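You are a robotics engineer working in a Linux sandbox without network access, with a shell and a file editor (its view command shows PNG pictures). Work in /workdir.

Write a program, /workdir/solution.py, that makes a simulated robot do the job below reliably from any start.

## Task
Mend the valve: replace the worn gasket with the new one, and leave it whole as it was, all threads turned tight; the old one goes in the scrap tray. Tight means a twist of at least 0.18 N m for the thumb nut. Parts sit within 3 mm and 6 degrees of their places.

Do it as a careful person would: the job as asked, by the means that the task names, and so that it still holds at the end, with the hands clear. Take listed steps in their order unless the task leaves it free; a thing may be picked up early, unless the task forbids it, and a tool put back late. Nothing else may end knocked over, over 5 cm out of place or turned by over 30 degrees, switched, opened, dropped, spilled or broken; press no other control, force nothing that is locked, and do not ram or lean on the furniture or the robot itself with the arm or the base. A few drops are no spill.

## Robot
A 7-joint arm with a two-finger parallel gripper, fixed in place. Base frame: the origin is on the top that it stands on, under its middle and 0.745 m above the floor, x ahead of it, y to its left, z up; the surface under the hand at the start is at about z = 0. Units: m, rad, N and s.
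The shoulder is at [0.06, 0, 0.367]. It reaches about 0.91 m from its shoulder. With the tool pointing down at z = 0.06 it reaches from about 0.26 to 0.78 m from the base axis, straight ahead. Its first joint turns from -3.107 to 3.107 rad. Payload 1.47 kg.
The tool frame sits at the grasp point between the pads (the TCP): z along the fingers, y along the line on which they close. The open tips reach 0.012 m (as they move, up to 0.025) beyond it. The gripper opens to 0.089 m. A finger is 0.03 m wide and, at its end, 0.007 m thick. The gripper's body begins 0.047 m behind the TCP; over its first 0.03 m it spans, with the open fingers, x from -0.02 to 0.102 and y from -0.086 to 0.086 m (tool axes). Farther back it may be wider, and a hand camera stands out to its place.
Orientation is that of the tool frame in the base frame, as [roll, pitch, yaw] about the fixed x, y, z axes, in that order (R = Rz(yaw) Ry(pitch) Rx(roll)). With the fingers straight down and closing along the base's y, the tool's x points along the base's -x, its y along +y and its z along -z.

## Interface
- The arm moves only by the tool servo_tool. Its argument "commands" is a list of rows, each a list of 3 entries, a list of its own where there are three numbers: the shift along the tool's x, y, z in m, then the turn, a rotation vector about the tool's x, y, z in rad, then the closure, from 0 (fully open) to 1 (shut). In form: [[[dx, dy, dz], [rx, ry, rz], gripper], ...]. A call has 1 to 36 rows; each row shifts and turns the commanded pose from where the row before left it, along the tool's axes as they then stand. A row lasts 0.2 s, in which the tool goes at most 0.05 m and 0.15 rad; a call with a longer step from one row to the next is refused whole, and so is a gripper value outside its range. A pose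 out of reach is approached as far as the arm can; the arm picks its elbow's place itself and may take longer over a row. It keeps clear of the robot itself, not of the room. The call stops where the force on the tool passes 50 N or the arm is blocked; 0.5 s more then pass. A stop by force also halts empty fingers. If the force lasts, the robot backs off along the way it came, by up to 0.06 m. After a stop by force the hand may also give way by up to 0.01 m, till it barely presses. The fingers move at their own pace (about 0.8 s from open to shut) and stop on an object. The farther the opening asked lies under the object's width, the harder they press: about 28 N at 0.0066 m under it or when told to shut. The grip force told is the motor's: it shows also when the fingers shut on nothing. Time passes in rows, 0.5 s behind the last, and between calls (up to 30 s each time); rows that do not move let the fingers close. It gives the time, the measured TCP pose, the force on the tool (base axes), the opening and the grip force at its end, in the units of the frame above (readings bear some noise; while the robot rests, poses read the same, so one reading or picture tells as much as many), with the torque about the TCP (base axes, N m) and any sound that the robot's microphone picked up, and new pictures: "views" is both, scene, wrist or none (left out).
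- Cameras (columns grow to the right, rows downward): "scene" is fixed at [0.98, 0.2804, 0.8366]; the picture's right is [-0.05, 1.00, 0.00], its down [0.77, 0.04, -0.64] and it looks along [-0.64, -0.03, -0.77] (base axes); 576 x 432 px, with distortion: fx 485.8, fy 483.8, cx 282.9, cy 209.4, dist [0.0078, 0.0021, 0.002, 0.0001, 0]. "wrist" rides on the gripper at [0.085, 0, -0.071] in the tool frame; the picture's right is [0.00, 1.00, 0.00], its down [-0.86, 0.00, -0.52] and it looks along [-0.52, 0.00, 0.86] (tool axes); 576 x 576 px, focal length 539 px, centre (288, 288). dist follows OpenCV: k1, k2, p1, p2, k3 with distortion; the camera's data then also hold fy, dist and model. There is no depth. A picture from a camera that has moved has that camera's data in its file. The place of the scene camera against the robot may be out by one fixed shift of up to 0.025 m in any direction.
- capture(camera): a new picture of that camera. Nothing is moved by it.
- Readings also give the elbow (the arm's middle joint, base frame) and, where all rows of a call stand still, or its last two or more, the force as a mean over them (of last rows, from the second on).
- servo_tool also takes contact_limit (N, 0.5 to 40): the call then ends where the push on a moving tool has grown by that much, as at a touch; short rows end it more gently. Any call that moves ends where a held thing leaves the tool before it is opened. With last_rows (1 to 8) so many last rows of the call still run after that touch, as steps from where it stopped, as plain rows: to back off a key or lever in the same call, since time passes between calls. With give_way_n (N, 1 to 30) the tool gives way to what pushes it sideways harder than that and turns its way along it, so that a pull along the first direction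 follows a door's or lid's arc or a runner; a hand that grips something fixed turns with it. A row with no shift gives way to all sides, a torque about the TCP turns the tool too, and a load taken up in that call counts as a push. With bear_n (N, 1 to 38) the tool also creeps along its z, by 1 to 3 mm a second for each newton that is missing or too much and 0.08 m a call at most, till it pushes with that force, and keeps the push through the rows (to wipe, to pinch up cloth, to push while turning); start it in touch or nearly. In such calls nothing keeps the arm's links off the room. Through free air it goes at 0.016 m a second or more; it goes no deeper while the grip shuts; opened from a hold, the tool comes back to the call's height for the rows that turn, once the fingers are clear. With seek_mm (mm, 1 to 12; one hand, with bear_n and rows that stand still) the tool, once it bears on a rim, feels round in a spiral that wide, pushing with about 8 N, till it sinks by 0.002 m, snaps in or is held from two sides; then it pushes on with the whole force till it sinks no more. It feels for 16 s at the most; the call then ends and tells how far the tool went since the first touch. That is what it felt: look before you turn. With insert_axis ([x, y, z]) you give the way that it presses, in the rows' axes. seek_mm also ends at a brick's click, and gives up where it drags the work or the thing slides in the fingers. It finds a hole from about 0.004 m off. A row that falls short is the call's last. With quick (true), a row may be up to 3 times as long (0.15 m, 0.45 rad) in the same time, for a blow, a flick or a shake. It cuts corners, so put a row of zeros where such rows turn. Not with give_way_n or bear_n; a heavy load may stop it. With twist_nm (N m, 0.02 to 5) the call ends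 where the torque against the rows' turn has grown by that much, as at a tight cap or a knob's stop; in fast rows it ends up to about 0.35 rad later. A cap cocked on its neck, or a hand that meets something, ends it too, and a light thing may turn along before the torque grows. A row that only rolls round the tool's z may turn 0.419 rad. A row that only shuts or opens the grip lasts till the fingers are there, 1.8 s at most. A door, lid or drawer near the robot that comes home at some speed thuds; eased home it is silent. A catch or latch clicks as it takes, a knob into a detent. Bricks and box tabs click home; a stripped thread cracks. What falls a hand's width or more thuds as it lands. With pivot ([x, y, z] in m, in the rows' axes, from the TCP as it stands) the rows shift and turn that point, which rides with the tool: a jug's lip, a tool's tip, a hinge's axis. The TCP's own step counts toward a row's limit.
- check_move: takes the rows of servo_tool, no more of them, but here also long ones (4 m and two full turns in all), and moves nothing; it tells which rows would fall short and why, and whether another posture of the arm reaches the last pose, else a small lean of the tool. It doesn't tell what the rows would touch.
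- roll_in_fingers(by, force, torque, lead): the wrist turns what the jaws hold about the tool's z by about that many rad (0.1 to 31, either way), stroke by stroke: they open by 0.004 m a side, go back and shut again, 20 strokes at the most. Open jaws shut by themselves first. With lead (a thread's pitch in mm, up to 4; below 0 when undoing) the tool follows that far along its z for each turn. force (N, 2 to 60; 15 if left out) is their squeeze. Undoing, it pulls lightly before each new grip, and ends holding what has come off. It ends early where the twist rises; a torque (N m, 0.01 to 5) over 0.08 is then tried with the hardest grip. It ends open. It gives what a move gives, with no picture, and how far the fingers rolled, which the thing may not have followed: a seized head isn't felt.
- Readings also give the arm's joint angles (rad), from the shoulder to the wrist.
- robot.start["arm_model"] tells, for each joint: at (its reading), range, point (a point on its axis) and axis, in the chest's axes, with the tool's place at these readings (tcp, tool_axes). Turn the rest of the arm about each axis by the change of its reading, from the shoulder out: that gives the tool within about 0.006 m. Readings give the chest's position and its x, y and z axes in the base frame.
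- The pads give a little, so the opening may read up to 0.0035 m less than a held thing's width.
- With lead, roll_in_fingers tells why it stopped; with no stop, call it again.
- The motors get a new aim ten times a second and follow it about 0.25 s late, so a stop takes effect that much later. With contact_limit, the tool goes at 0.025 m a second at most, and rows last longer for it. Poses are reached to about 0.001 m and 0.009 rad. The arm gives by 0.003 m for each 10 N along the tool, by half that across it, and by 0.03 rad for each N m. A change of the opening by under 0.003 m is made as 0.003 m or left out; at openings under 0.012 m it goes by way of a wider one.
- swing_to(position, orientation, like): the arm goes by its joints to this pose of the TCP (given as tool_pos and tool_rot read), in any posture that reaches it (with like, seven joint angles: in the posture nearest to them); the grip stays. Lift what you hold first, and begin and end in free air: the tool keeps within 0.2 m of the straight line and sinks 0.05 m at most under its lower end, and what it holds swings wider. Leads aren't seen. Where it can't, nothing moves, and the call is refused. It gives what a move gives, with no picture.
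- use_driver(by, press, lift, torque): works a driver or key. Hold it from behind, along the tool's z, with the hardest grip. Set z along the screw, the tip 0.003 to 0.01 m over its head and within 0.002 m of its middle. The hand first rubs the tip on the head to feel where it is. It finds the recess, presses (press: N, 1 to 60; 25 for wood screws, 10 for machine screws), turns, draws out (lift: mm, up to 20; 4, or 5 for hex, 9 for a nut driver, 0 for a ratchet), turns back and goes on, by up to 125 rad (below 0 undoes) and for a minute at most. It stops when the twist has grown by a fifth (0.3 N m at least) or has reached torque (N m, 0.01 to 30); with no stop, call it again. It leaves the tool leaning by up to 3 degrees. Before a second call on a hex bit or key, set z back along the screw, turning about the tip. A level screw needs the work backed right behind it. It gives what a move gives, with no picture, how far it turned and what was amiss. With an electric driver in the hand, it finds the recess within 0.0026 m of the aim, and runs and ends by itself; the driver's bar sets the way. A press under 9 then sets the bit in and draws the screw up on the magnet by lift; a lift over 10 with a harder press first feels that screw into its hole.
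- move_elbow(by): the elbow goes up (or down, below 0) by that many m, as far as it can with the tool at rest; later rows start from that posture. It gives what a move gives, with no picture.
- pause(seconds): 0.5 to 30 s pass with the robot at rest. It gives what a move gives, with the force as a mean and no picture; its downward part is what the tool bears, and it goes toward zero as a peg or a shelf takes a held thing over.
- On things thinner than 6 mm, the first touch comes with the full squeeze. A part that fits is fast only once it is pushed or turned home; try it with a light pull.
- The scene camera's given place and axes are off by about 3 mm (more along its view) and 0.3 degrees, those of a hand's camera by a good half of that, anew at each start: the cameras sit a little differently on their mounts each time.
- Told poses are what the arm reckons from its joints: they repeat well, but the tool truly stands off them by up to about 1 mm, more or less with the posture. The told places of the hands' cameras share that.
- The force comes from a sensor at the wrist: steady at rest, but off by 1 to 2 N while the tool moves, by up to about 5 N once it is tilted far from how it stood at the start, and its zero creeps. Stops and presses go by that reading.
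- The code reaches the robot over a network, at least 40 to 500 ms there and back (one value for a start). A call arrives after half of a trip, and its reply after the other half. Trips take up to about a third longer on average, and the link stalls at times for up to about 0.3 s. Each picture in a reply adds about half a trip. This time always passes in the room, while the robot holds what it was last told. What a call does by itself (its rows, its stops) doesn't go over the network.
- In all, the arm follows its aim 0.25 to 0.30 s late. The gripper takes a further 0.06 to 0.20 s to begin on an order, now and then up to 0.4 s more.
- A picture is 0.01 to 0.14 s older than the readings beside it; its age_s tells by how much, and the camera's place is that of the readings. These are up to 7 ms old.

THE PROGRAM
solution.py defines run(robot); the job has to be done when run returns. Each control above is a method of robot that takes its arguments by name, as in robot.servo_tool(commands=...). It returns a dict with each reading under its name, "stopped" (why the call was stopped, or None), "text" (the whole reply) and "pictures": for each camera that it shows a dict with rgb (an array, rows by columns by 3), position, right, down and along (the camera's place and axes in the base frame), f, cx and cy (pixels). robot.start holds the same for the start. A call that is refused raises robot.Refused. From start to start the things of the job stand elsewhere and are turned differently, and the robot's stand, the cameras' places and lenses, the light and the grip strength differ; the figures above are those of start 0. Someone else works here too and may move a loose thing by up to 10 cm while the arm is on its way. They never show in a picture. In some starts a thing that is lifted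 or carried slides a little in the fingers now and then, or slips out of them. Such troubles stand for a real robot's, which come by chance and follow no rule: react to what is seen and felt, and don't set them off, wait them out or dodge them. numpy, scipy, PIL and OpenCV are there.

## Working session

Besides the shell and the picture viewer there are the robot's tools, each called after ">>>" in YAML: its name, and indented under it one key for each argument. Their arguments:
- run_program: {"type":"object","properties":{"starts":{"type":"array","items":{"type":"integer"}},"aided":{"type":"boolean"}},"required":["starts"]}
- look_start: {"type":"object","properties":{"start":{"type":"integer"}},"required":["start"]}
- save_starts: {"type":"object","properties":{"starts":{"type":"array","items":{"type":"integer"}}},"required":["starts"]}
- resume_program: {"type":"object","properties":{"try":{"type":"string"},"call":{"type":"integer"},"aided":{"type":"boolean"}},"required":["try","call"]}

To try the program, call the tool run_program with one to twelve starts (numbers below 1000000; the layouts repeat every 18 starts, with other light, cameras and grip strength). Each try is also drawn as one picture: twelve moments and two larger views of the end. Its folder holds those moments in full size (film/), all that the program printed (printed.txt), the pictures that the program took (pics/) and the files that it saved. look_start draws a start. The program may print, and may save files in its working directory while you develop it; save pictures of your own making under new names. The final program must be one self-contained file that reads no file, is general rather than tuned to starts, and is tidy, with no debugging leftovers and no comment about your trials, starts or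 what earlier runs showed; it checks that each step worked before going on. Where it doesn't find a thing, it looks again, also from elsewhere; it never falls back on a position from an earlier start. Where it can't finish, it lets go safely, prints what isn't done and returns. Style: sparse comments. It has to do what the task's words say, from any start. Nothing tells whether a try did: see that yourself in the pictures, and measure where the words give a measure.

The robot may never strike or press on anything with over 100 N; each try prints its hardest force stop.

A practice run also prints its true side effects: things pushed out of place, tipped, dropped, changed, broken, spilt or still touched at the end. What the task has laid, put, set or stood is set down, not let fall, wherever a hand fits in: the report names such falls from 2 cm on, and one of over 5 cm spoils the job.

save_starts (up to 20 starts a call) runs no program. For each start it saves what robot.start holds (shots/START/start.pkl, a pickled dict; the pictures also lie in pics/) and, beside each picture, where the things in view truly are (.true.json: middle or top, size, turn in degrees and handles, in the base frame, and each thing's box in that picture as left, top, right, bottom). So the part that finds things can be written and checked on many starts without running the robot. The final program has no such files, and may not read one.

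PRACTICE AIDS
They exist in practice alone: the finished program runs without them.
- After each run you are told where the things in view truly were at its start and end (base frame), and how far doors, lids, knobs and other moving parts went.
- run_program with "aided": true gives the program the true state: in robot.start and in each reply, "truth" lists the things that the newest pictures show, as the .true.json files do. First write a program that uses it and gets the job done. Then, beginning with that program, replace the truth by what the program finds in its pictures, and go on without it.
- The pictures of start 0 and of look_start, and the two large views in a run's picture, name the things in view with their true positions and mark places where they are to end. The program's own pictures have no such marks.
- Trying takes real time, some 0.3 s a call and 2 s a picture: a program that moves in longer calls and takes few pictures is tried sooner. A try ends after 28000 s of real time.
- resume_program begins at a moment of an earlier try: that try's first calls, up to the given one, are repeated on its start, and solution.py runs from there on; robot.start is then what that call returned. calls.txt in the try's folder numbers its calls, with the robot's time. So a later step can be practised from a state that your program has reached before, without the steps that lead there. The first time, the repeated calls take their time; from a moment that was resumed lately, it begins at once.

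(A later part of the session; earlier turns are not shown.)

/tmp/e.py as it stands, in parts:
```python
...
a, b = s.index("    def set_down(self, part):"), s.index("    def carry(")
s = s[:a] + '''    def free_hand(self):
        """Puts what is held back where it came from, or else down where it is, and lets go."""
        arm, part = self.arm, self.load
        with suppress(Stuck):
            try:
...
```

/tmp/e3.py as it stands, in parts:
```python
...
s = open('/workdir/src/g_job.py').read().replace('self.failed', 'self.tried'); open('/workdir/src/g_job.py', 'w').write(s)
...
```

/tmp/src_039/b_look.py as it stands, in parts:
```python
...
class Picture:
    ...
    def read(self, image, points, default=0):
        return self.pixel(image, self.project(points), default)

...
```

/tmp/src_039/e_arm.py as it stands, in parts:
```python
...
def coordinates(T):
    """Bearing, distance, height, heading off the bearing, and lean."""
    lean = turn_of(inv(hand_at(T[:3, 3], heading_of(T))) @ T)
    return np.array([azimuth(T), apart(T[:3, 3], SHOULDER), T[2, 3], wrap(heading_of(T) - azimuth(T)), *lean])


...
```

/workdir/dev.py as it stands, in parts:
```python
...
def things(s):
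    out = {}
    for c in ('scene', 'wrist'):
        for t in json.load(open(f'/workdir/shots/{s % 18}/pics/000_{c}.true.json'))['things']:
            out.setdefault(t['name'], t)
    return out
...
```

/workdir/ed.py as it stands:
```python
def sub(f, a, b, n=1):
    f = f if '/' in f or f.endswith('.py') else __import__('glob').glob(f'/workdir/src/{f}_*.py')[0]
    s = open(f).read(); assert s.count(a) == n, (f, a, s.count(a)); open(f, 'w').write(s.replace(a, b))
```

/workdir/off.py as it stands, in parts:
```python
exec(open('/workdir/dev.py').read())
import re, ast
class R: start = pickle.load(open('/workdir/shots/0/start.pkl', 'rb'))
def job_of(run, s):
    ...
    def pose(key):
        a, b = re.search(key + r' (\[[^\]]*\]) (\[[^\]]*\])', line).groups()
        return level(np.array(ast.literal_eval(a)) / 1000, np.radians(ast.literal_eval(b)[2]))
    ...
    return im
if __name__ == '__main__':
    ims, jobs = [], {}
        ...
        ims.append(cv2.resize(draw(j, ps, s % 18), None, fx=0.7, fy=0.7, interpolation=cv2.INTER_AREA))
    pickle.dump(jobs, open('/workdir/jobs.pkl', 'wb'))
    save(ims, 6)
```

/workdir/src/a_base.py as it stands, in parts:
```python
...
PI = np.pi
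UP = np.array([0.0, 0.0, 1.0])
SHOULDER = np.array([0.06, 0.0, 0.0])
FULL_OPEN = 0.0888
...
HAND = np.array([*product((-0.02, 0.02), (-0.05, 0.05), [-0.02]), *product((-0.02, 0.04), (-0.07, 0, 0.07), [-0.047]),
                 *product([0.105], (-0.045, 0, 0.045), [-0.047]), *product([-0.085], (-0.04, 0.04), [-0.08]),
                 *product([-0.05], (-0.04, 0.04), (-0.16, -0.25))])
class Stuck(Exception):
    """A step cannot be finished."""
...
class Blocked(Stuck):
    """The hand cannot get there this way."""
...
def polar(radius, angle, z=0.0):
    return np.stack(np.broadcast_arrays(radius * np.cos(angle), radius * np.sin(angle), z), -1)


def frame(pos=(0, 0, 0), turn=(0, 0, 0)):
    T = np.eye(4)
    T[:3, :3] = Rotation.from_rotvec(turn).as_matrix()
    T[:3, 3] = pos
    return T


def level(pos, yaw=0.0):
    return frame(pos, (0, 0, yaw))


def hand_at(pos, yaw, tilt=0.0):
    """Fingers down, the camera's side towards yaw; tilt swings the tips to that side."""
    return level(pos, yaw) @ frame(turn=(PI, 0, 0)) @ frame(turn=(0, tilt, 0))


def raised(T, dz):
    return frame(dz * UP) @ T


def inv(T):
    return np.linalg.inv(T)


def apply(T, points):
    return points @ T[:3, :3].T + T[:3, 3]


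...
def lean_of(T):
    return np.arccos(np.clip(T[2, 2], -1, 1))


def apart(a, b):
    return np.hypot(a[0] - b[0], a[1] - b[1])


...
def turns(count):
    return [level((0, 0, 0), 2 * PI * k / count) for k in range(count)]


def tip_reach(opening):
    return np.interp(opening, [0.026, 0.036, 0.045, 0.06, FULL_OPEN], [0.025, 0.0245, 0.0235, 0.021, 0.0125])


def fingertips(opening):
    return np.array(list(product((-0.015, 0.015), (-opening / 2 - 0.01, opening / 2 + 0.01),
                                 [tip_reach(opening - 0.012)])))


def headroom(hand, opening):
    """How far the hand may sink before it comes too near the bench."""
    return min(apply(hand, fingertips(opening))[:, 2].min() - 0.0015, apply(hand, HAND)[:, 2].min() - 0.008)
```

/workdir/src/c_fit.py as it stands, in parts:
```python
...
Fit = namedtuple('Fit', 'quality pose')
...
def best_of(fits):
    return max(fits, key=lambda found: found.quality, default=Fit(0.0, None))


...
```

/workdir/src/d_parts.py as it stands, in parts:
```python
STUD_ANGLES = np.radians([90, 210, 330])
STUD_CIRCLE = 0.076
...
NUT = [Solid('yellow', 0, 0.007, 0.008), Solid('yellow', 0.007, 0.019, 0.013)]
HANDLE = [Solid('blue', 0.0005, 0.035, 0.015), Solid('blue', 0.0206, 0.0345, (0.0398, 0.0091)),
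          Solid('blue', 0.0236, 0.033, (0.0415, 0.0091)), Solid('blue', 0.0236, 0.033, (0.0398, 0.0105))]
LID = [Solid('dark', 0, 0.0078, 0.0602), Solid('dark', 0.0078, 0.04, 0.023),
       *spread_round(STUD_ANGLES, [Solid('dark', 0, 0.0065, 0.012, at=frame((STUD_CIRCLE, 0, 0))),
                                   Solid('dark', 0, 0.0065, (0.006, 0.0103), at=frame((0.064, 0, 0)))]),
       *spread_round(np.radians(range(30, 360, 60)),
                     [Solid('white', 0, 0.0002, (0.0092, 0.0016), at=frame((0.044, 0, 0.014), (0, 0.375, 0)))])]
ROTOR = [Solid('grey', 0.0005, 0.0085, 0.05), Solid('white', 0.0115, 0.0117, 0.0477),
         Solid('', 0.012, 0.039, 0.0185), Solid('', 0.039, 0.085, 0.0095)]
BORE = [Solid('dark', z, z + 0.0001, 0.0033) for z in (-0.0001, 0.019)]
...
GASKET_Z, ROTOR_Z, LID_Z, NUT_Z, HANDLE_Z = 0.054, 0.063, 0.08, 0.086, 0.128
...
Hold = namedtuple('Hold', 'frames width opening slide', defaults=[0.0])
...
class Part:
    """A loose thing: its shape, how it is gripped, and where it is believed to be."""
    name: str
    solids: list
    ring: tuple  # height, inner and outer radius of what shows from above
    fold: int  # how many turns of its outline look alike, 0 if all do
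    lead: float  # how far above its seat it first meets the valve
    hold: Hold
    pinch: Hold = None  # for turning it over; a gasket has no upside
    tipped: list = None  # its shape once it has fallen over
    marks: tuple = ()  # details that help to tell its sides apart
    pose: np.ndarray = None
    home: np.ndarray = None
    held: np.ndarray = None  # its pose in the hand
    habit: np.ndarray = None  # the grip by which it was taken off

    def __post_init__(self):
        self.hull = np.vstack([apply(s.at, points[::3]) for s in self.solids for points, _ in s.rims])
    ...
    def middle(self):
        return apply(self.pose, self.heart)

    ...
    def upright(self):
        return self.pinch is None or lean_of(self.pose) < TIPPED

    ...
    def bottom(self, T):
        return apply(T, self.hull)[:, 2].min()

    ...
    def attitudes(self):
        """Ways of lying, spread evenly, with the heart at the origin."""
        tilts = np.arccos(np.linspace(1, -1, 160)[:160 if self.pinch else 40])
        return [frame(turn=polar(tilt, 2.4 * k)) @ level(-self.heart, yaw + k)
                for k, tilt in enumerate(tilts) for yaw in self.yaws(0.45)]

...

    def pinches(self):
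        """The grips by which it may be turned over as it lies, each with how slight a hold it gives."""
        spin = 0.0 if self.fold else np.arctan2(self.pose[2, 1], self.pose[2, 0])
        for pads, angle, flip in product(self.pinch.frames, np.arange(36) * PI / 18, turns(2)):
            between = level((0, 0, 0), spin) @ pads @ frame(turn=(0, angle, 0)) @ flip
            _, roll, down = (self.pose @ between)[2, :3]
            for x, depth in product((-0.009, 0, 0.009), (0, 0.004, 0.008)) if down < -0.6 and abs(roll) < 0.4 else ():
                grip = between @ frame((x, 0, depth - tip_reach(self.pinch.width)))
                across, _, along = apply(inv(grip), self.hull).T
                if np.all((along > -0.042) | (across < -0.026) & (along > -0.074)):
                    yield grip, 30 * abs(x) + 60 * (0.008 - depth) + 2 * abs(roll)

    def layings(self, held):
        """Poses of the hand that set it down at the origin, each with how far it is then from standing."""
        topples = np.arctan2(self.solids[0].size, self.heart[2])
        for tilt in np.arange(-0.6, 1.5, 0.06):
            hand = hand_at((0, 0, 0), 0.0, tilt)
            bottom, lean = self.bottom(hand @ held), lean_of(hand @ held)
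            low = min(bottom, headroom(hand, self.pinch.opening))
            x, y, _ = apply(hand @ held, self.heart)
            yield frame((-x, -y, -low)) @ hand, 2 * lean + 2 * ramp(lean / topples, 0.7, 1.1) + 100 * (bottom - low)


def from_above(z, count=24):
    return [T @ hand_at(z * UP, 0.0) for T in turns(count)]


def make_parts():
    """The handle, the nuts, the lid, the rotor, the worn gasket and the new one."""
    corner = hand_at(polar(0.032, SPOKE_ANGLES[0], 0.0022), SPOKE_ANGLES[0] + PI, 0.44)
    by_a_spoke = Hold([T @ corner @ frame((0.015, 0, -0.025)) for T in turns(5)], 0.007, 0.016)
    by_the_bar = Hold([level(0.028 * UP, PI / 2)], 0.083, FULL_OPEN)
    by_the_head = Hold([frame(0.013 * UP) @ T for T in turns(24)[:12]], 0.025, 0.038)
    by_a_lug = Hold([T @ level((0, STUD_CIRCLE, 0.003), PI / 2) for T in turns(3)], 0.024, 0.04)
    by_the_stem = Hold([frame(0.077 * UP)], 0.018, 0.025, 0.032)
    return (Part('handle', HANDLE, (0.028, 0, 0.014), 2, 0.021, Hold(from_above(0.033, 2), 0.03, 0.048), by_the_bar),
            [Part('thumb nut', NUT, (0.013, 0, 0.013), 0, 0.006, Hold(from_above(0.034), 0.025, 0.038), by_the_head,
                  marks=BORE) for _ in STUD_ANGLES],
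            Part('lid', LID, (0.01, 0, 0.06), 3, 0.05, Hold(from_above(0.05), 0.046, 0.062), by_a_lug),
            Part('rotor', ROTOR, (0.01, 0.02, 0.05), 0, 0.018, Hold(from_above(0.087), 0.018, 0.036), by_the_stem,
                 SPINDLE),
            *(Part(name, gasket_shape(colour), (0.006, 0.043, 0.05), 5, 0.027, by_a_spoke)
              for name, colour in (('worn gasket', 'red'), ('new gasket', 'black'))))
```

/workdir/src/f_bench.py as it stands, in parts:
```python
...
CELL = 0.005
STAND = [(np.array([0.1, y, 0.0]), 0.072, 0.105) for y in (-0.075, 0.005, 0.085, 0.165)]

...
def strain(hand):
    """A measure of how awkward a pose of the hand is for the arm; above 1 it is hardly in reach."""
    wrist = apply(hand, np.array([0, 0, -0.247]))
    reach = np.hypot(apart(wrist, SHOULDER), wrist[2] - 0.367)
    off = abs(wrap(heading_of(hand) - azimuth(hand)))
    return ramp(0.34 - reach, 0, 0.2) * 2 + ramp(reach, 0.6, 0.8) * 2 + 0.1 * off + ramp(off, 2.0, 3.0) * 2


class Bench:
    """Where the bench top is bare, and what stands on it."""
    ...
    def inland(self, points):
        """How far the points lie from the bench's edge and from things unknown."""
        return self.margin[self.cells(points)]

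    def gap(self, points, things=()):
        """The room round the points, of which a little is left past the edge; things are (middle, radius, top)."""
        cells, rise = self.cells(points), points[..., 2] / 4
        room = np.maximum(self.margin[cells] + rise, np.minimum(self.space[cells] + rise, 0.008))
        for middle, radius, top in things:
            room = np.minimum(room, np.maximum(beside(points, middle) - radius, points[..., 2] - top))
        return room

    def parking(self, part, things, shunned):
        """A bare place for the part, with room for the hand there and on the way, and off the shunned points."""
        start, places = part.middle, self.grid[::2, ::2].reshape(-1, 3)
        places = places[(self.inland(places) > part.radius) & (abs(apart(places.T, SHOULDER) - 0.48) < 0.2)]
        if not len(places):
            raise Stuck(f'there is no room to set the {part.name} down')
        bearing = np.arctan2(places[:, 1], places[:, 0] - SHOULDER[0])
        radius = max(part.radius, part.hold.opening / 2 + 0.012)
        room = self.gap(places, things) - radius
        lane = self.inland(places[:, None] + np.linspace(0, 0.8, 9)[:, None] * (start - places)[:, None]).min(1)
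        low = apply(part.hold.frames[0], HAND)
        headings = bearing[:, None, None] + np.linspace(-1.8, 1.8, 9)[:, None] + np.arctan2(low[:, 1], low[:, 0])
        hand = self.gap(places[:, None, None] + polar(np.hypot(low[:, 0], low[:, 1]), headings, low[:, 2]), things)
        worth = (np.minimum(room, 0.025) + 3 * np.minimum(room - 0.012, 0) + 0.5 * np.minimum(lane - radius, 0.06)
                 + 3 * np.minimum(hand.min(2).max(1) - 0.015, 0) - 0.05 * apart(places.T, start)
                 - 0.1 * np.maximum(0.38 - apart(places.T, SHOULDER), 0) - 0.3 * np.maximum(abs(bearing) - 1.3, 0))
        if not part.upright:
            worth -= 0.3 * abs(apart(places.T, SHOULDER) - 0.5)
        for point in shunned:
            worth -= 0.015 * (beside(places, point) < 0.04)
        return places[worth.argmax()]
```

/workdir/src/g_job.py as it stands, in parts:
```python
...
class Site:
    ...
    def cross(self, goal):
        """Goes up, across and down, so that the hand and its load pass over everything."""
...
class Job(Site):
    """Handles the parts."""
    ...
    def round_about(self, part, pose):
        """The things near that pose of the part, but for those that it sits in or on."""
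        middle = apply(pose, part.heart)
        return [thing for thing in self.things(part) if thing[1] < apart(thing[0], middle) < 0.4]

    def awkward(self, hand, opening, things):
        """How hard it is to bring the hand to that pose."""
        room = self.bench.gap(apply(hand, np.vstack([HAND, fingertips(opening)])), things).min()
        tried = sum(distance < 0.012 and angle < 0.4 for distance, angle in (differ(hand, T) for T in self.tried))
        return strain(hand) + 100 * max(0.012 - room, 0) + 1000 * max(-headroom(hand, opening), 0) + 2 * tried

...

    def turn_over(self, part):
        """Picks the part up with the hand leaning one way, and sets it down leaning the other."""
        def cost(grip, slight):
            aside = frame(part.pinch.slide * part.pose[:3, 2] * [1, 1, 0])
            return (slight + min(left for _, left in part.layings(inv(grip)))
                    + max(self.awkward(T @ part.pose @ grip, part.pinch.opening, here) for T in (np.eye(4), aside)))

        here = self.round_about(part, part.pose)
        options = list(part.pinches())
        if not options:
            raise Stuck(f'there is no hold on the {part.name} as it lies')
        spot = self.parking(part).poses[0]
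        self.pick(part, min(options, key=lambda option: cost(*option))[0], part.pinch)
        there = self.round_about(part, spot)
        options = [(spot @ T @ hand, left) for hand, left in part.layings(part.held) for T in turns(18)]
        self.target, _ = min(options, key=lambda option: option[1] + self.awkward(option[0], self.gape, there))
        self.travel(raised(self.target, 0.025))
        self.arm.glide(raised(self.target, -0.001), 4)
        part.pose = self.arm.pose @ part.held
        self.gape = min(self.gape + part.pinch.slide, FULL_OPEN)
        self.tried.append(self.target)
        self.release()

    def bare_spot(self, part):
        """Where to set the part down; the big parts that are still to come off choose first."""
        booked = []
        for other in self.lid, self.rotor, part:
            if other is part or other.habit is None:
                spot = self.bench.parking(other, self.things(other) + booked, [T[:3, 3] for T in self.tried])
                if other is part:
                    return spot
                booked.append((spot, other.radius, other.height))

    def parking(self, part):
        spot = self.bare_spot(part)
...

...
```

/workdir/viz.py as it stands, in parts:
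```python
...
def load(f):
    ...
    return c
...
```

View /workdir/pics/m.png

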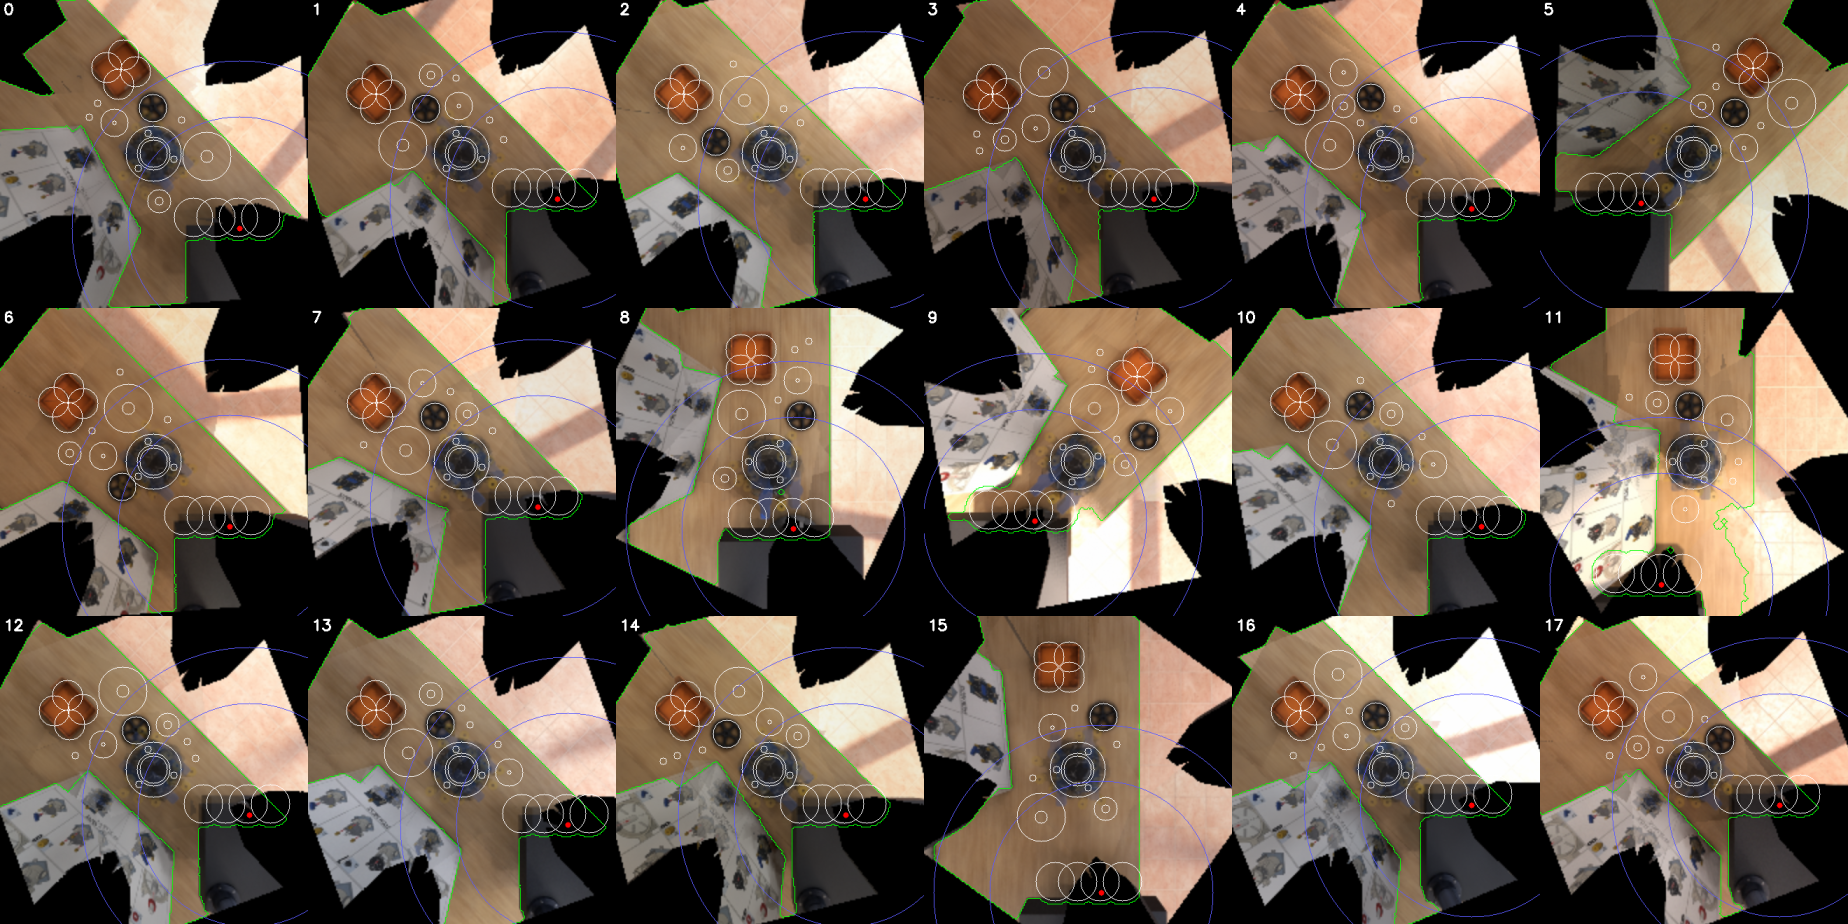

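```bash
cd /workdir && python3 - <<'E'
import glob,re
tot=0
for d in sorted(glob.glob('runs/0*_start*')):
    run=int(d.split('/')[1][:3])
    if run<28 or run in (35,40,41): continue
    try: L=open(d+'/log.txt').read().split('\n')
    except: continue
    if any('INJECTED' in l for l in L): continue
    tot+=1
    cur=None
    for i,l in enumerate(L):
        if 'CARRY' in l or 'TAKE' in l or 'PUT' in l: cur=l.split(None,2)[2]
        if 'slipped' in l and 'RAISE' in l:
            f=[x for x in L[i:i+40] if '  found' in x][:1]
            prev=[x for x in L[max(0,i-6):i] if ' hand ' in x][-1:]
            print(d[5:],l.split()[0],cur,'| from',prev and prev[0].split('| true')[1][:32],'| to',f and f[0].split('| true')[-1][:45])
print(tot)
E
```

```text
028_start18 174 CARRY rotor | from  [0.33, 0.307, 0.106] yaw 45.0 t | to []
028_start19 30 CARRY handle | from  [0.223, 0.343, 0.145] yaw 45.0  | to []
028_start21 31 CARRY handle | from  [0.224, 0.271, 0.145] yaw 45.0  | to  [0.51, 0.659, 0.299] yaw 56.0 tilt 49 err [-
028_start22 30 CARRY handle | from  [0.258, 0.308, 0.145] yaw 45.0  | to []
028_start30 194 CARRY worn gasket | from  [0.223, 0.342, 0.059] yaw 45.0  | to []
029_start22 182 CARRY rotor | from  [0.258, 0.308, 0.106] yaw 45.0  | to []
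029_start37 376 CARRY thumb nut | from  [0.173, 0.663, 0.01] yaw 13.0 t | to  [0.224, 0.591, 0.01] yaw -24.0 tilt 0 err [-
036_start43 257 CARRY lid | from  [0.251, 0.479, 0.02] yaw 60.0 t | to  [0.251, 0.478, 0.02] yaw 60.0 tilt 0 err [0.
038_start48 153 CARRY thumb nut | from  [0.296, 0.363, 0.096] yaw 45.0  | to  [0.287, 0.258, 0.01] yaw -5.0 tilt 180 err [
038_start48 324 CARRY lid | from  [0.246, 0.504, 0.043] yaw 62.0  | to  [0.232, 0.487, 0.027] yaw 141.0 tilt 5 err [
038_start52 109 CARRY thumb nut | from  [0.168, 0.234, 0.096] yaw 45.0  | to  [0.236, 0.601, 0.01] yaw 125.0 tilt 0 err [0
038_start53 71 CARRY thumb nut | from  [0.134, 0.361, 0.095] yaw 45.0  | to  [0.222, 0.566, 0.01] yaw -168.0 tilt 0 err [
039_start56 262 CARRY lid | from  [0.415, 0.433, 0.02] yaw 40.0 t | to  [0.415, 0.434, 0.02] yaw 40.0 tilt 0 err [-0
042_start48 174 CARRY lid | from  [0.213, 0.353, 0.1] yaw 45.0 ti | to  [0.213, 0.352, 0.1] yaw 45.0 tilt 0 err [0.3
042_start48 199 CARRY lid | from  [0.214, 0.352, 0.1] yaw 45.0 ti | to  [0.213, 0.353, 0.1] yaw 45.0 tilt 0 err [0.1
042_start74 311 CARRY thumb nut | from  [0.544, 0.474, 0.01] yaw 90.0 t | to  [0.311, 0.465, 0.01] yaw 101.0 tilt 0 err [0
58
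```

```bash
cd /workdir && cp -r src /tmp/src_042 && cat > sim.py <<'E'
import sys
exec(open('/workdir/dev.py').read())
class R: start = pickle.load(open('/workdir/shots/0/start.pkl', 'rb'))
JOBS = pickle.load(open('/workdir/jobs.pkl', 'rb'))
class FakeArm:
    holding = False
    def glide(s, goal, *a, **k): s.pose = s.aim = raised(goal, 0.001); return False
class Sim(Job):
    def __init__(s, k):
        super().__init__(R); d = JOBS[k]
        s.valve, s.tray, s.new.pose = d['valve'], d['tray'], d['new']
        s.bench = Bench.__new__(Bench)
        for n in ('origin', 'grid', 'margin', 'space'): setattr(s.bench, n, d[n])
        seats = [HANDLE_Z * UP, *polar(STUD_CIRCLE, STUD_ANGLES, NUT_Z), LID_Z * UP, ROTOR_Z * UP, GASKET_Z * UP]
        for part, seat in zip(s.parts, seats): part.pose = part.home = s.valve @ frame(seat)
        s.arm = FakeArm(); s.log = []
    def recheck(s, *a): return False
    def feasible(s, hand, opening, things):
        pts = apply(hand, np.vstack([HAND, fingertips(opening)]))
        return s.bench.gap(pts, things).min() > -0.006 and strain(hand) < 1.4 and headroom(hand, opening) > -0.002
    def pick(s, part, grip, hold):
        s.target = part.pose @ grip; s.gape = hold.opening; s.part = part
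        s.log.append('pick w%.0f t%.2f' % (hold.width * 1000, coordinates(s.target)[5]))
        if not s.feasible(s.target, hold.opening, s.round_about(part, part.pose)): raise Blocked('x')
        part.held = inv(grip)
    def travel(s, goal):
        s.log[-1] += ' lay r%.2f off%.1f t%.2f' % tuple(coordinates(s.target)[[1, 3, 5]])
        if not s.feasible(s.target, s.gape, s.round_about(s.part, s.target @ s.part.held)): raise Blocked('x')
    def release(s): pass
REST = {'handle': ((33, 0), (143, 106), (181, 180)), 'thumb nut': ((33, 0), (62, 52), (125, 90), (181, 180)), 'rotor': ((62, 0), (181, 120)), 'lid': ((75, 0), (181, 155))}
def settle(part, rng):
    lean = np.degrees(lean_of(part.pose))
    rest = next(r for top, r in REST[part.name] if lean < top)
    if part.name == 'handle' and 33 < lean < 75 and rng.random() < 0.4: rest = 180
    z = part.pose[:3, 2]; axis = np.cross(UP, z); axis /= np.linalg.norm(axis) + 1e-9
    R_ = frame(turn=axis * np.radians(rest - lean)) @ part.pose
    T = R_.copy(); T[:3, 3] += part.middle - apply(R_, part.heart) + polar(np.radians(rest - lean) * 0.015, np.arctan2(z[1], z[0]))
    part.pose = raised(T, -part.bottom(T))
    return lean, rest
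def trial(k, name, seed, verbose=False):
    rng = np.random.default_rng(seed * 100 + k)
    j = Sim(k)
    order = [j.handle, *j.nuts, j.lid, j.rotor]
    part = {'handle': j.handle, 'nut': j.nuts[2], 'lid': j.lid, 'rotor': j.rotor}[name]
    for p in order[:order.index(part)]:
        p.pose, p.habit = frame(j.bare_spot(p)), p.hold.frames[0]
    spot = j.bare_spot(part); part.habit = part.hold.frames[0]
    lean = rng.choice([r for _, r in REST[part.name][1:]])
    while True:
        at = spot + rng.random() * (j.valve[:3, 3] - spot) + rng.normal(size=3) * 0.04 * np.array([1, 1, 0])
        T = level(at, rng.uniform(0, 7)) @ frame(turn=(np.radians(lean), 0, 0)) @ frame(-part.heart)
        part.pose = raised(T, -part.bottom(T))
        if j.bench.gap(apply(part.pose, part.hull), j.things(part)).min() > 0 and j.bench.inland(at) > 0.02: break
    out = [str(lean)]
    for n in range(8):
        before = part.pose
        try:
            j.turn_over(part)
            lean, rest = settle(part, rng); out.append('%d>%d' % (lean, rest))
            if rest == 0: break
        except Blocked:
            part.pose = before; j.tried.append(j.target); out.append('B')
        except Stuck:
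            out.append('STUCK'); break
    if verbose: print(k, name, 'r%.2f' % apart(at, SHOULDER), ' '.join(out), '|', '; '.join(j.log[:4]))
    return n + 1 if out[-1].endswith('>0') else 99
if __name__ == '__main__':
    name, seeds = sys.argv[1], int(sys.argv[2])
    res = [trial(k, name, seed, len(sys.argv) > 3) for seed in range(seeds) for k in range(18)]
    print(name, dict(zip(*[a.tolist() for a in np.unique(res, return_counts=True)])))
E
(time python3 sim.py handle 1 v) 2>&1 | cut -c1-250
```

```text
0 handle r0.28 180 99>106 B 79>106 106>106 74>106 B 74>106 B | pick w83 t0.87 lay r0.46 off-0.1 t-0.54; pick w83 t0.80; pick w83 t-0.07 lay r0.45 off-0.8 t-0.54; pick w83 t-0.07 lay r0.34 off1.9 t-0.06
1 handle r0.57 106 25>0 | pick w83 t0.80 lay r0.50 off-0.4 t-0.60
2 handle r0.47 180 128>106 18>0 | pick w83 t-0.17 lay r0.50 off-1.1 t0.72; pick w83 t-0.45 lay r0.49 off-0.7 t1.08
3 handle r0.50 180 125>106 21>0 | pick w83 t-0.17 lay r0.50 off1.4 t0.78; pick w83 t-0.63 lay r0.50 off1.7 t0.84
4 handle r0.50 180 121>106 18>0 | pick w83 t-0.17 lay r0.52 off1.5 t0.84; pick w83 t-0.45 lay r0.58 off-0.9 t1.08
5 handle r0.41 180 129>106 18>0 | pick w83 t0.35 lay r0.49 off0.9 t-0.54; pick w83 t-0.45 lay r0.52 off1.2 t1.08
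6 handle r0.49 106 21>0 | pick w83 t-0.45 lay r0.58 off-0.1 t1.02
7 handle r0.45 180 118>106 18>0 | pick w83 t-0.17 lay r0.43 off0.8 t0.90; pick w83 t-0.45 lay r0.43 off0.8 t1.08
8 handle r0.35 180 B B B B B B B B | pick w83 t0.17; pick w83 t0.17; pick w83 t0.70; pick w83 t0.00
9 handle r0.39 106 B B B B B B B B | pick w83 t-0.63; pick w83 t-0.45; pick w83 t0.80; pick w83 t0.80
10 handle r0.55 180 118>106 18>0 | pick w83 t-0.17 lay r0.50 off0.8 t0.90; pick w83 t-0.45 lay r0.50 off0.8 t1.08
11 handle r0.63 106 21>0 | pick w83 t-0.45 lay r0.63 off1.4 t1.02
12 handle r0.42 180 B B B B B B B B | pick w83 t0.87; pick w83 t-0.17; pick w83 t0.35; pick w83 t0.70
13 handle r0.69 180 115>106 25>0 | pick w83 t0.70 lay r0.51 off0.6 t-0.42; pick w83 t0.80 lay r0.50 off-1.1 t-0.60
14 handle r0.20 106 101>106 18>0 | pick w83 t0.77 lay r0.56 off0.6 t0.84; pick w83 t-0.63 lay r0.59 off0.9 t0.90
15 handle r0.26 180 99>106 B 54>180 99>106 25>0 | pick w83 t0.87 lay r0.47 off-1.9 t-0.54; pick w83 t-0.63; pick w83 t0.07 lay r0.43 off0.6 t0.96; pick w83 t0.87 lay r0.45 off0.1 t-0.54
16 handle r0.38 180 112>106 102>106 54>106 B 82>106 68>180 109>106 21>0 | pick w83 t0.87 lay r0.59 off-1.2 t-0.30; pick w83 t-0.24 lay r0.64 off-2.0 t-0.30; pick w83 t0.07 lay r0.59 off1.2 t0.96; pick w83 t-0.45
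17 handle r0.46 180 118>106 55>106 21>0 | pick w83 t-0.17 lay r0.50 off1.6 t0.90; pick w83 t0.28 lay r0.55 off-1.9 t-0.60; pick w83 t-0.45 lay r0.56 off0.9 t1.02
handle {1: 3, 2: 8, 3: 1, 5: 1, 8: 1, 99: 4}

real	1m9.070s
user	1m7.642s
sys	0m1.093s
```

```bash
cd /workdir && cat > /tmp/e.py <<'E'
import sys; sys.path.append('/workdir')
from ed import sub
sub('d', """    pinch: Hold = None  # for turning it over; a gasket has no upside
""", """    pinch_holds: tuple = ()  # for turning it over; a gasket has no upside
""")
sub('d', "return self.pinch is None or lean_of", "return not self.pinch_holds or lean_of")
sub('d', "[:160 if self.pinch else 40]", "[:160 if self.pinch_holds else 40]")
sub('d', """    def pinches(self):
        \"\"\"The grips by which it may be turned over as it lies, each with how slight a hold it gives.\"\"\"
        spin = 0.0 if self.fold else np.arctan2(self.pose[2, 1], self.pose[2, 0])
        for pads, angle, flip in product(self.pinch.frames, np.arange(36) * PI / 18, turns(2)):
            between = level((0, 0, 0), spin) @ pads @ frame(turn=(0, angle, 0)) @ flip
            _, roll, down = (self.pose @ between)[2, :3]
            for x, depth in product((-0.009, 0, 0.009), (0, 0.004, 0.008)) if down < -0.6 and abs(roll) < 0.4 else ():
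                grip = between @ frame((x, 0, depth - tip_reach(self.pinch.width)))
                across, _, along = apply(inv(grip), self.hull).T
                if np.all((along > -0.042) | (across < -0.026) & (along > -0.074)):
                    yield grip, 30 * abs(x) + 60 * (0.008 - depth) + 2 * abs(roll)

    def layings(self, held):
""", """    def fouls(self, grip, hold):
        \"\"\"Whether the hand's body or the open fingers would run into it.\"\"\"
        across, aside, along = apply(inv(grip), self.hull).T
        body = (along < -0.042) & (across > -0.026) | (along < -0.074)
        lane = (hold.width / 2 + 0.002 < abs(aside)) & (abs(aside) < hold.opening / 2 + 0.01)
        return np.any(body | lane & (abs(across) < 0.0165) & (along < tip_reach(hold.width) + 0.0015))

    def pinches(self, hold):
        \"\"\"The grips by which it may be turned over as it lies, each with how slight a hold it gives.\"\"\"
        spin = 0.0 if self.fold else np.arctan2(self.pose[2, 1], self.pose[2, 0])
        for pads, angle, flip in product(hold.frames, np.arange(36) * PI / 18, turns(2)):
            between = level((0, 0, 0), spin) @ pads @ frame(turn=(0, angle, 0)) @ flip
            _, roll, down = (self.pose @ between)[2, :3]
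            if down < -0.6 and abs(roll) < 0.4:
                for x, depth in product((-0.009, 0, 0.009), (0, 0.004, 0.008)):
                    grip = between @ frame((x, 0, depth - tip_reach(hold.width)))
                    if not self.fouls(grip, hold):
                        yield grip, 30 * abs(x) + 60 * (0.008 - depth) + 2 * abs(roll)

    def layings(self, held, opening):
""")
sub('d', "headroom(hand, self.pinch.opening))", "headroom(hand, opening))")
sub('d', """    by_the_bar = Hold([level(0.028 * UP, PI / 2)], 0.083, FULL_OPEN)
""", """    by_the_ends = Hold([level(0.028 * UP, PI / 2)], 0.083, FULL_OPEN)
    by_the_hub = Hold([frame(0.008 * UP) @ T for T in turns(12)[:6]], 0.03, 0.044)
    by_the_bar = Hold([T @ frame((0.032, 0, 0.0275), (PI / 2, 0, 0)) for T in turns(2)], 0.014, 0.028)
""")
sub('d', """    return (Part('handle', HANDLE, (0.028, 0, 0.014), 2, 0.021, Hold(from_above(0.033, 2), 0.03, 0.048), by_the_bar),
            [Part('thumb nut', NUT, (0.013, 0, 0.013), 0, 0.006, Hold(from_above(0.034), 0.025, 0.038), by_the_head,
                  marks=BORE) for _ in STUD_ANGLES],
            Part('lid', LID, (0.01, 0, 0.06), 3, 0.05, Hold(from_above(0.05), 0.046, 0.062), by_a_lug),
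            Part('rotor', ROTOR, (0.01, 0.02, 0.05), 0, 0.018, Hold(from_above(0.087), 0.018, 0.036), by_the_stem,
""", """    return (Part('handle', HANDLE, (0.028, 0, 0.014), 2, 0.021, Hold(from_above(0.033, 2), 0.03, 0.048),
                 (by_the_ends, by_the_hub, by_the_bar)),
            [Part('thumb nut', NUT, (0.013, 0, 0.013), 0, 0.006, Hold(from_above(0.034), 0.025, 0.038), (by_the_head,),
                  marks=BORE) for _ in STUD_ANGLES],
            Part('lid', LID, (0.01, 0, 0.06), 3, 0.05, Hold(from_above(0.05), 0.046, 0.062), (by_a_lug,)),
            Part('rotor', ROTOR, (0.01, 0.02, 0.05), 0, 0.018, Hold(from_above(0.087), 0.018, 0.036), (by_the_stem,),
""")
sub('f', """STAND = [""", """LEANING = [hand_at(0.04 * UP, 0.0, tilt) for tilt in (-0.5, 1.0)]  # as far as the hand can lean over the bench
STAND = [""")
sub('f', "        low = apply(part.hold.frames[0], HAND)\n", "        low = np.vstack([apply(T, HAND) for T in (part.hold.frames[:1] if part.upright else LEANING)])\n")
s = open('/workdir/src/g_job.py').read()
a, b = s.index("    def turn_over(self, part):"), s.index("    def bare_spot(self, part):")
s = s[:a] + '''    def best_pinch(self, part):
        def cost(hold, grip, slight):
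            aside = frame(hold.slide * part.pose[:3, 2] * [1, 1, 0])
            return (slight + min(left for _, left in part.layings(inv(grip), hold.opening))
                    + max(self.awkward(T @ part.pose @ grip, hold.opening, here) for T in (np.eye(4), aside)))

        here = self.round_about(part, part.pose)
        options = [(hold, *pinch) for hold in part.pinch_holds for pinch in part.pinches(hold)]
        if not options:
            raise Stuck(f'there is no hold on the {part.name} as it lies')
        return min(options, key=lambda option: cost(*option))[:2]

    def best_laying(self, part, spots):
        """The hand's pose that lays the held part most upright, and leaves room to turn it further."""
        there, options = self.round_about(part, spots[0]), []
        layings = list(part.layings(part.held, self.gape))
        for spot in spots:
            tight = np.mean([self.awkward(spot @ T, self.gape, there) for T in LEANING])
            options += [Fit(-left - tight - self.awkward(spot @ T, self.gape, there), spot @ T) for T, left in layings]
        return best_of(options).pose

    def turn_over(self, part):
        """Picks the part up with the hand leaning one way, and sets it down leaning the other."""
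        spots = self.parking(part).poses
        hold, grip = self.best_pinch(part)
        self.pick(part, grip, hold)
        self.target = self.best_laying(part, spots)
        self.travel(raised(self.target, 0.025))
        self.arm.glide(raised(self.target, -0.001), 4)
        part.pose = self.arm.pose @ part.held
        if self.arm.pose[2, 3] > self.target[2, 3] + 0.006:
            raise Blocked(f'the {part.name} would not go down on the bench')
        self.gape = min(hold.opening + hold.slide, FULL_OPEN)
        self.release()

''' + s[b:]
open('/workdir/src/g_job.py', 'w').write(s)
E
python3 /tmp/e.py && (time python3 sim.py handle 1 v) 2>&1 | cut -c1-250
```

```text
0 handle r0.28 180 84>106 18>0 | pick w30 t-0.70 lay r0.43 off0.6 t0.96; pick w83 t-0.45 lay r0.45 off0.6 t1.08
1 handle r0.57 106 29>0 | pick w83 t0.80 lay r0.50 off0.9 t-0.54
2 handle r0.47 180 91>106 24>0 | pick w30 t-0.52 lay r0.47 off-0.8 t1.02; pick w30 t-0.45 lay r0.47 off-0.8 t0.96
3 handle r0.50 180 94>106 52>106 52>180 78>106 58>106 64>180 95>106 71>180 | pick w30 t-0.52 lay r0.51 off1.1 t0.96; pick w30 t-0.28 lay r0.51 off1.1 t0.66; pick w30 t-0.28 lay r0.51 off1.1 t0.66; pick w30 t-0.70 lay r0.57 off0.9 t1.08
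4 handle r0.50 180 101>106 24>0 | pick w30 t-0.35 lay r0.43 off0.8 t1.02; pick w30 t-0.45 lay r0.43 off0.8 t0.96
5 handle r0.41 180 88>106 18>0 | pick w30 t-0.70 lay r0.47 off0.9 t0.90; pick w30 t-0.63 lay r0.51 off0.8 t0.90
6 handle r0.49 106 24>0 | pick w83 t-0.45 lay r0.51 off-0.2 t0.96
7 handle r0.45 180 88>106 59>180 88>106 59>180 88>106 59>106 59>106 59>106 | pick w30 t-0.52 lay r0.45 off0.8 t1.08; pick w30 t-0.28 lay r0.45 off0.1 t0.54; pick w30 t-0.52 lay r0.46 off0.1 t1.08; pick w30 t-0.28 lay r0.45 off0.1 t0.54
8 handle r0.35 180 78>106 18>0 | pick w30 t-0.70 lay r0.32 off-1.4 t1.08; pick w30 t-0.63 lay r0.33 off1.8 t0.90
9 handle r0.39 106 B B B B B 90>106 18>0 | pick w83 t-0.63; pick w83 t-0.45; pick w30 t-0.63; pick w83 t0.80
10 handle r0.55 180 88>106 52>106 52>180 78>106 18>0 | pick w30 t-0.52 lay r0.48 off0.8 t1.08; pick w30 t-0.28 lay r0.48 off0.8 t0.66; pick w30 t-0.28 lay r0.49 off0.8 t0.66; pick w30 t-0.70 lay r0.49 off0.8 t1.08
11 handle r0.63 106 18>0 | pick w83 t-0.45 lay r0.65 off1.1 t1.08
12 handle r0.42 180 78>106 18>0 | pick w30 t-0.70 lay r0.45 off0.7 t1.08; pick w30 t-0.63 lay r0.46 off0.3 t0.90
13 handle r0.69 180 105>106 69>180 88>106 52>106 52>180 98>106 52>106 52>106 | pick w30 t0.87 lay r0.52 off0.6 t-0.42; pick w30 t0.28 lay r0.53 off0.6 t-0.36; pick w30 t-0.52 lay r0.47 off0.7 t1.08; pick w30 t-0.28 lay r0.47 off0.7 t0.66
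14 handle r0.20 106 101>106 18>0 | pick w30 t0.77 lay r0.54 off1.0 t0.84; pick w30 t-0.63 lay r0.63 off0.5 t0.90
15 handle r0.26 180 91>106 24>0 | pick w30 t-0.52 lay r0.43 off0.6 t1.02; pick w30 t-0.45 lay r0.45 off0.5 t0.96
16 handle r0.38 180 78>106 18>0 | pick w30 t-0.70 lay r0.35 off0.8 t1.08; pick w30 t-0.63 lay r0.36 off0.7 t0.90
17 handle r0.46 180 98>106 18>0 | pick w30 t-0.52 lay r0.55 off0.9 t0.90; pick w83 t-0.45 lay r0.61 off0.8 t1.08
handle {1: 3, 2: 10, 5: 1, 7: 1, 99: 3}

real	2m30.497s
user	2m28.426s
sys	0m0.935s
```

```bash
cd /workdir && cat > /tmp/q.py <<'E'
exec(open('/workdir/sim.py').read().split("if __name__")[0])
orig = Job.best_pinch
def bp(self, part):
    here = self.round_about(part, part.pose)
    print('lean %.0f r %.2f' % (np.degrees(lean_of(part.pose)), apart(part.middle, SHOULDER)), 'inland %.3f' % self.bench.inland(part.middle), 'gap %.3f' % self.bench.gap(part.middle[None]*[1,1,0], here)[0])
    for hold in part.pinch_holds:
        rows = []
        for grip, slight in part.pinches(hold):
            hand, left = min(part.layings(inv(grip), hold.opening), key=lambda o: o[1])
            H = part.pose @ grip
            rows.append((slight + left + self.awkward(H, hold.opening, here), slight, left, np.degrees(lean_of(hand @ inv(grip))), 1000*part.bottom(hand @ inv(grip)), self.awkward(H, hold.opening, here), strain(H), 1000*headroom(H, hold.opening), *coordinates(H)[[3, 5]]))
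        for r in sorted(rows)[:2]: print('   w%.0f' % (hold.width * 1000), 'tot %.2f slight %.2f left %.2f (lean %.0f bottom %.1f) awk %.2f strain %.2f head %.1f off %.1f tilt %.2f' % r)
    r = orig(self, part)
    global N; N += 1
    if N == 2: raise Stuck('enough')
    return r
Job.best_pinch = bp
for k in (7, 2, 5):
    N = 0; trial(k, 'handle', 0, True)
E
python3 /tmp/q.py
```

```text
lean 180 r 0.45 inland 0.035 gap 0.035
   w83 tot 7.01 slight 0.48 left 6.13 (lean 118 bottom 0.0) awk 0.40 strain 0.00 head 1.1 off 0.0 tilt -0.17
   w83 tot 7.08 slight 0.75 left 5.81 (lean 109 bottom 0.0) awk 0.52 strain 0.12 head 0.2 off 0.0 tilt 0.70
   w30 tot 5.19 slight 0.00 left 5.08 (lean 88 bottom 0.0) awk 0.11 strain 0.10 head 11.2 off 1.0 tilt -0.52
   w30 tot 5.23 slight 0.00 left 5.08 (lean 88 bottom 0.0) awk 0.16 strain 0.16 head 11.2 off 1.6 tilt -0.52
lean 106 r 0.47 inland 0.067 gap 0.060
   w30 tot 4.17 slight 0.27 left 3.82 (lean 52 bottom 0.0) awk 0.08 strain 0.08 head 34.6 off 0.8 tilt -0.28
   w30 tot 4.29 slight 0.51 left 3.70 (lean 49 bottom 0.0) awk 0.08 strain 0.08 head 38.5 off 0.8 tilt -0.28
   w14 tot 5.78 slight 0.55 left 5.14 (lean 90 bottom -0.0) awk 0.08 strain 0.08 head 50.8 off -0.8 tilt 0.00
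   w14 tot 5.78 slight 0.55 left 5.14 (lean 90 bottom -0.0) awk 0.08 strain 0.08 head 48.4 off -0.8 tilt 0.17
7 handle r0.45 180 88>106 STUCK | pick w30 t-0.52 lay r0.45 off0.8 t1.08
lean 180 r 0.47 inland 0.141 gap 0.031
   w83 tot 6.95 slight 0.48 left 6.13 (lean 118 bottom 0.0) awk 0.34 strain 0.09 head 1.1 off 0.9 tilt -0.17
   w83 tot 7.29 slight 0.75 left 6.00 (lean 102 bottom 4.5) awk 0.53 strain 0.09 head 0.9 off 0.9 tilt -0.52
   w30 tot 5.60 slight 0.24 left 5.20 (lean 92 bottom -0.0) awk 0.17 strain 0.13 head 14.6 off 0.4 tilt -0.52
   w30 tot 5.74 slight 0.24 left 4.97 (lean 85 bottom 0.0) awk 0.54 strain 0.54 head 3.4 off 0.4 tilt -0.70
lean 106 r 0.50 inland 0.106 gap 0.071
   w30 tot 3.81 slight 0.75 left 2.99 (lean 25 bottom 11.8) awk 0.07 strain 0.07 head 30.2 off -0.7 tilt -0.45
   w30 tot 3.90 slight 0.51 left 3.22 (lean 25 bottom 14.1) awk 0.17 strain 0.07 head 26.6 off -0.7 tilt -0.45
   w14 tot 5.78 slight 0.55 left 5.14 (lean 90 bottom -0.0) awk 0.09 strain 0.09 head 26.1 off 0.9 tilt -0.17
   w14 tot 5.79 slight 0.55 left 5.14 (lean 90 bottom 0.0) awk 0.09 strain 0.09 head 28.5 off 0.9 tilt 0.00
2 handle r0.47 180 91>106 STUCK | pick w30 t-0.52 lay r0.47 off-0.8 t1.02
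lean 180 r 0.41 inland 0.085 gap 0.057
   w83 tot 7.51 slight 0.75 left 6.51 (lean 129 bottom 0.0) awk 0.25 strain 0.13 head 1.7 off 1.3 tilt 0.35
   w83 tot 7.53 slight 0.48 left 6.85 (lean 139 bottom 0.0) awk 0.19 strain 0.13 head 1.1 off 1.3 tilt 0.17
   w30 tot 5.36 slight 0.27 left 4.85 (lean 82 bottom 0.0) awk 0.25 strain 0.03 head 6.2 off -0.3 tilt -0.70
   w30 tot 5.42 slight 0.24 left 5.08 (lean 88 bottom 0.0) awk 0.10 strain 0.02 head 14.6 off 0.2 tilt -0.52
lean 106 r 0.50 inland 0.068 gap 0.063
   w30 tot 1.15 slight 0.27 left 0.64 (lean 18 bottom -0.0) awk 0.24 strain 0.24 head 23.4 off 0.8 tilt -0.63
   w30 tot 1.28 slight 0.27 left 0.44 (lean 8 bottom 1.5) awk 0.57 strain 0.57 head 1.1 off 0.8 tilt -0.80
   w14 tot 5.77 slight 0.55 left 5.14 (lean 90 bottom 0.0) awk 0.07 strain 0.07 head 54.0 off -0.7 tilt -0.17
   w14 tot 5.77 slight 0.55 left 5.14 (lean 90 bottom 0.0) awk 0.08 strain 0.08 head 56.4 off -0.8 tilt 0.00
5 handle r0.41 180 88>106 STUCK | pick w30 t-0.70 lay r0.47 off0.9 t0.90
```

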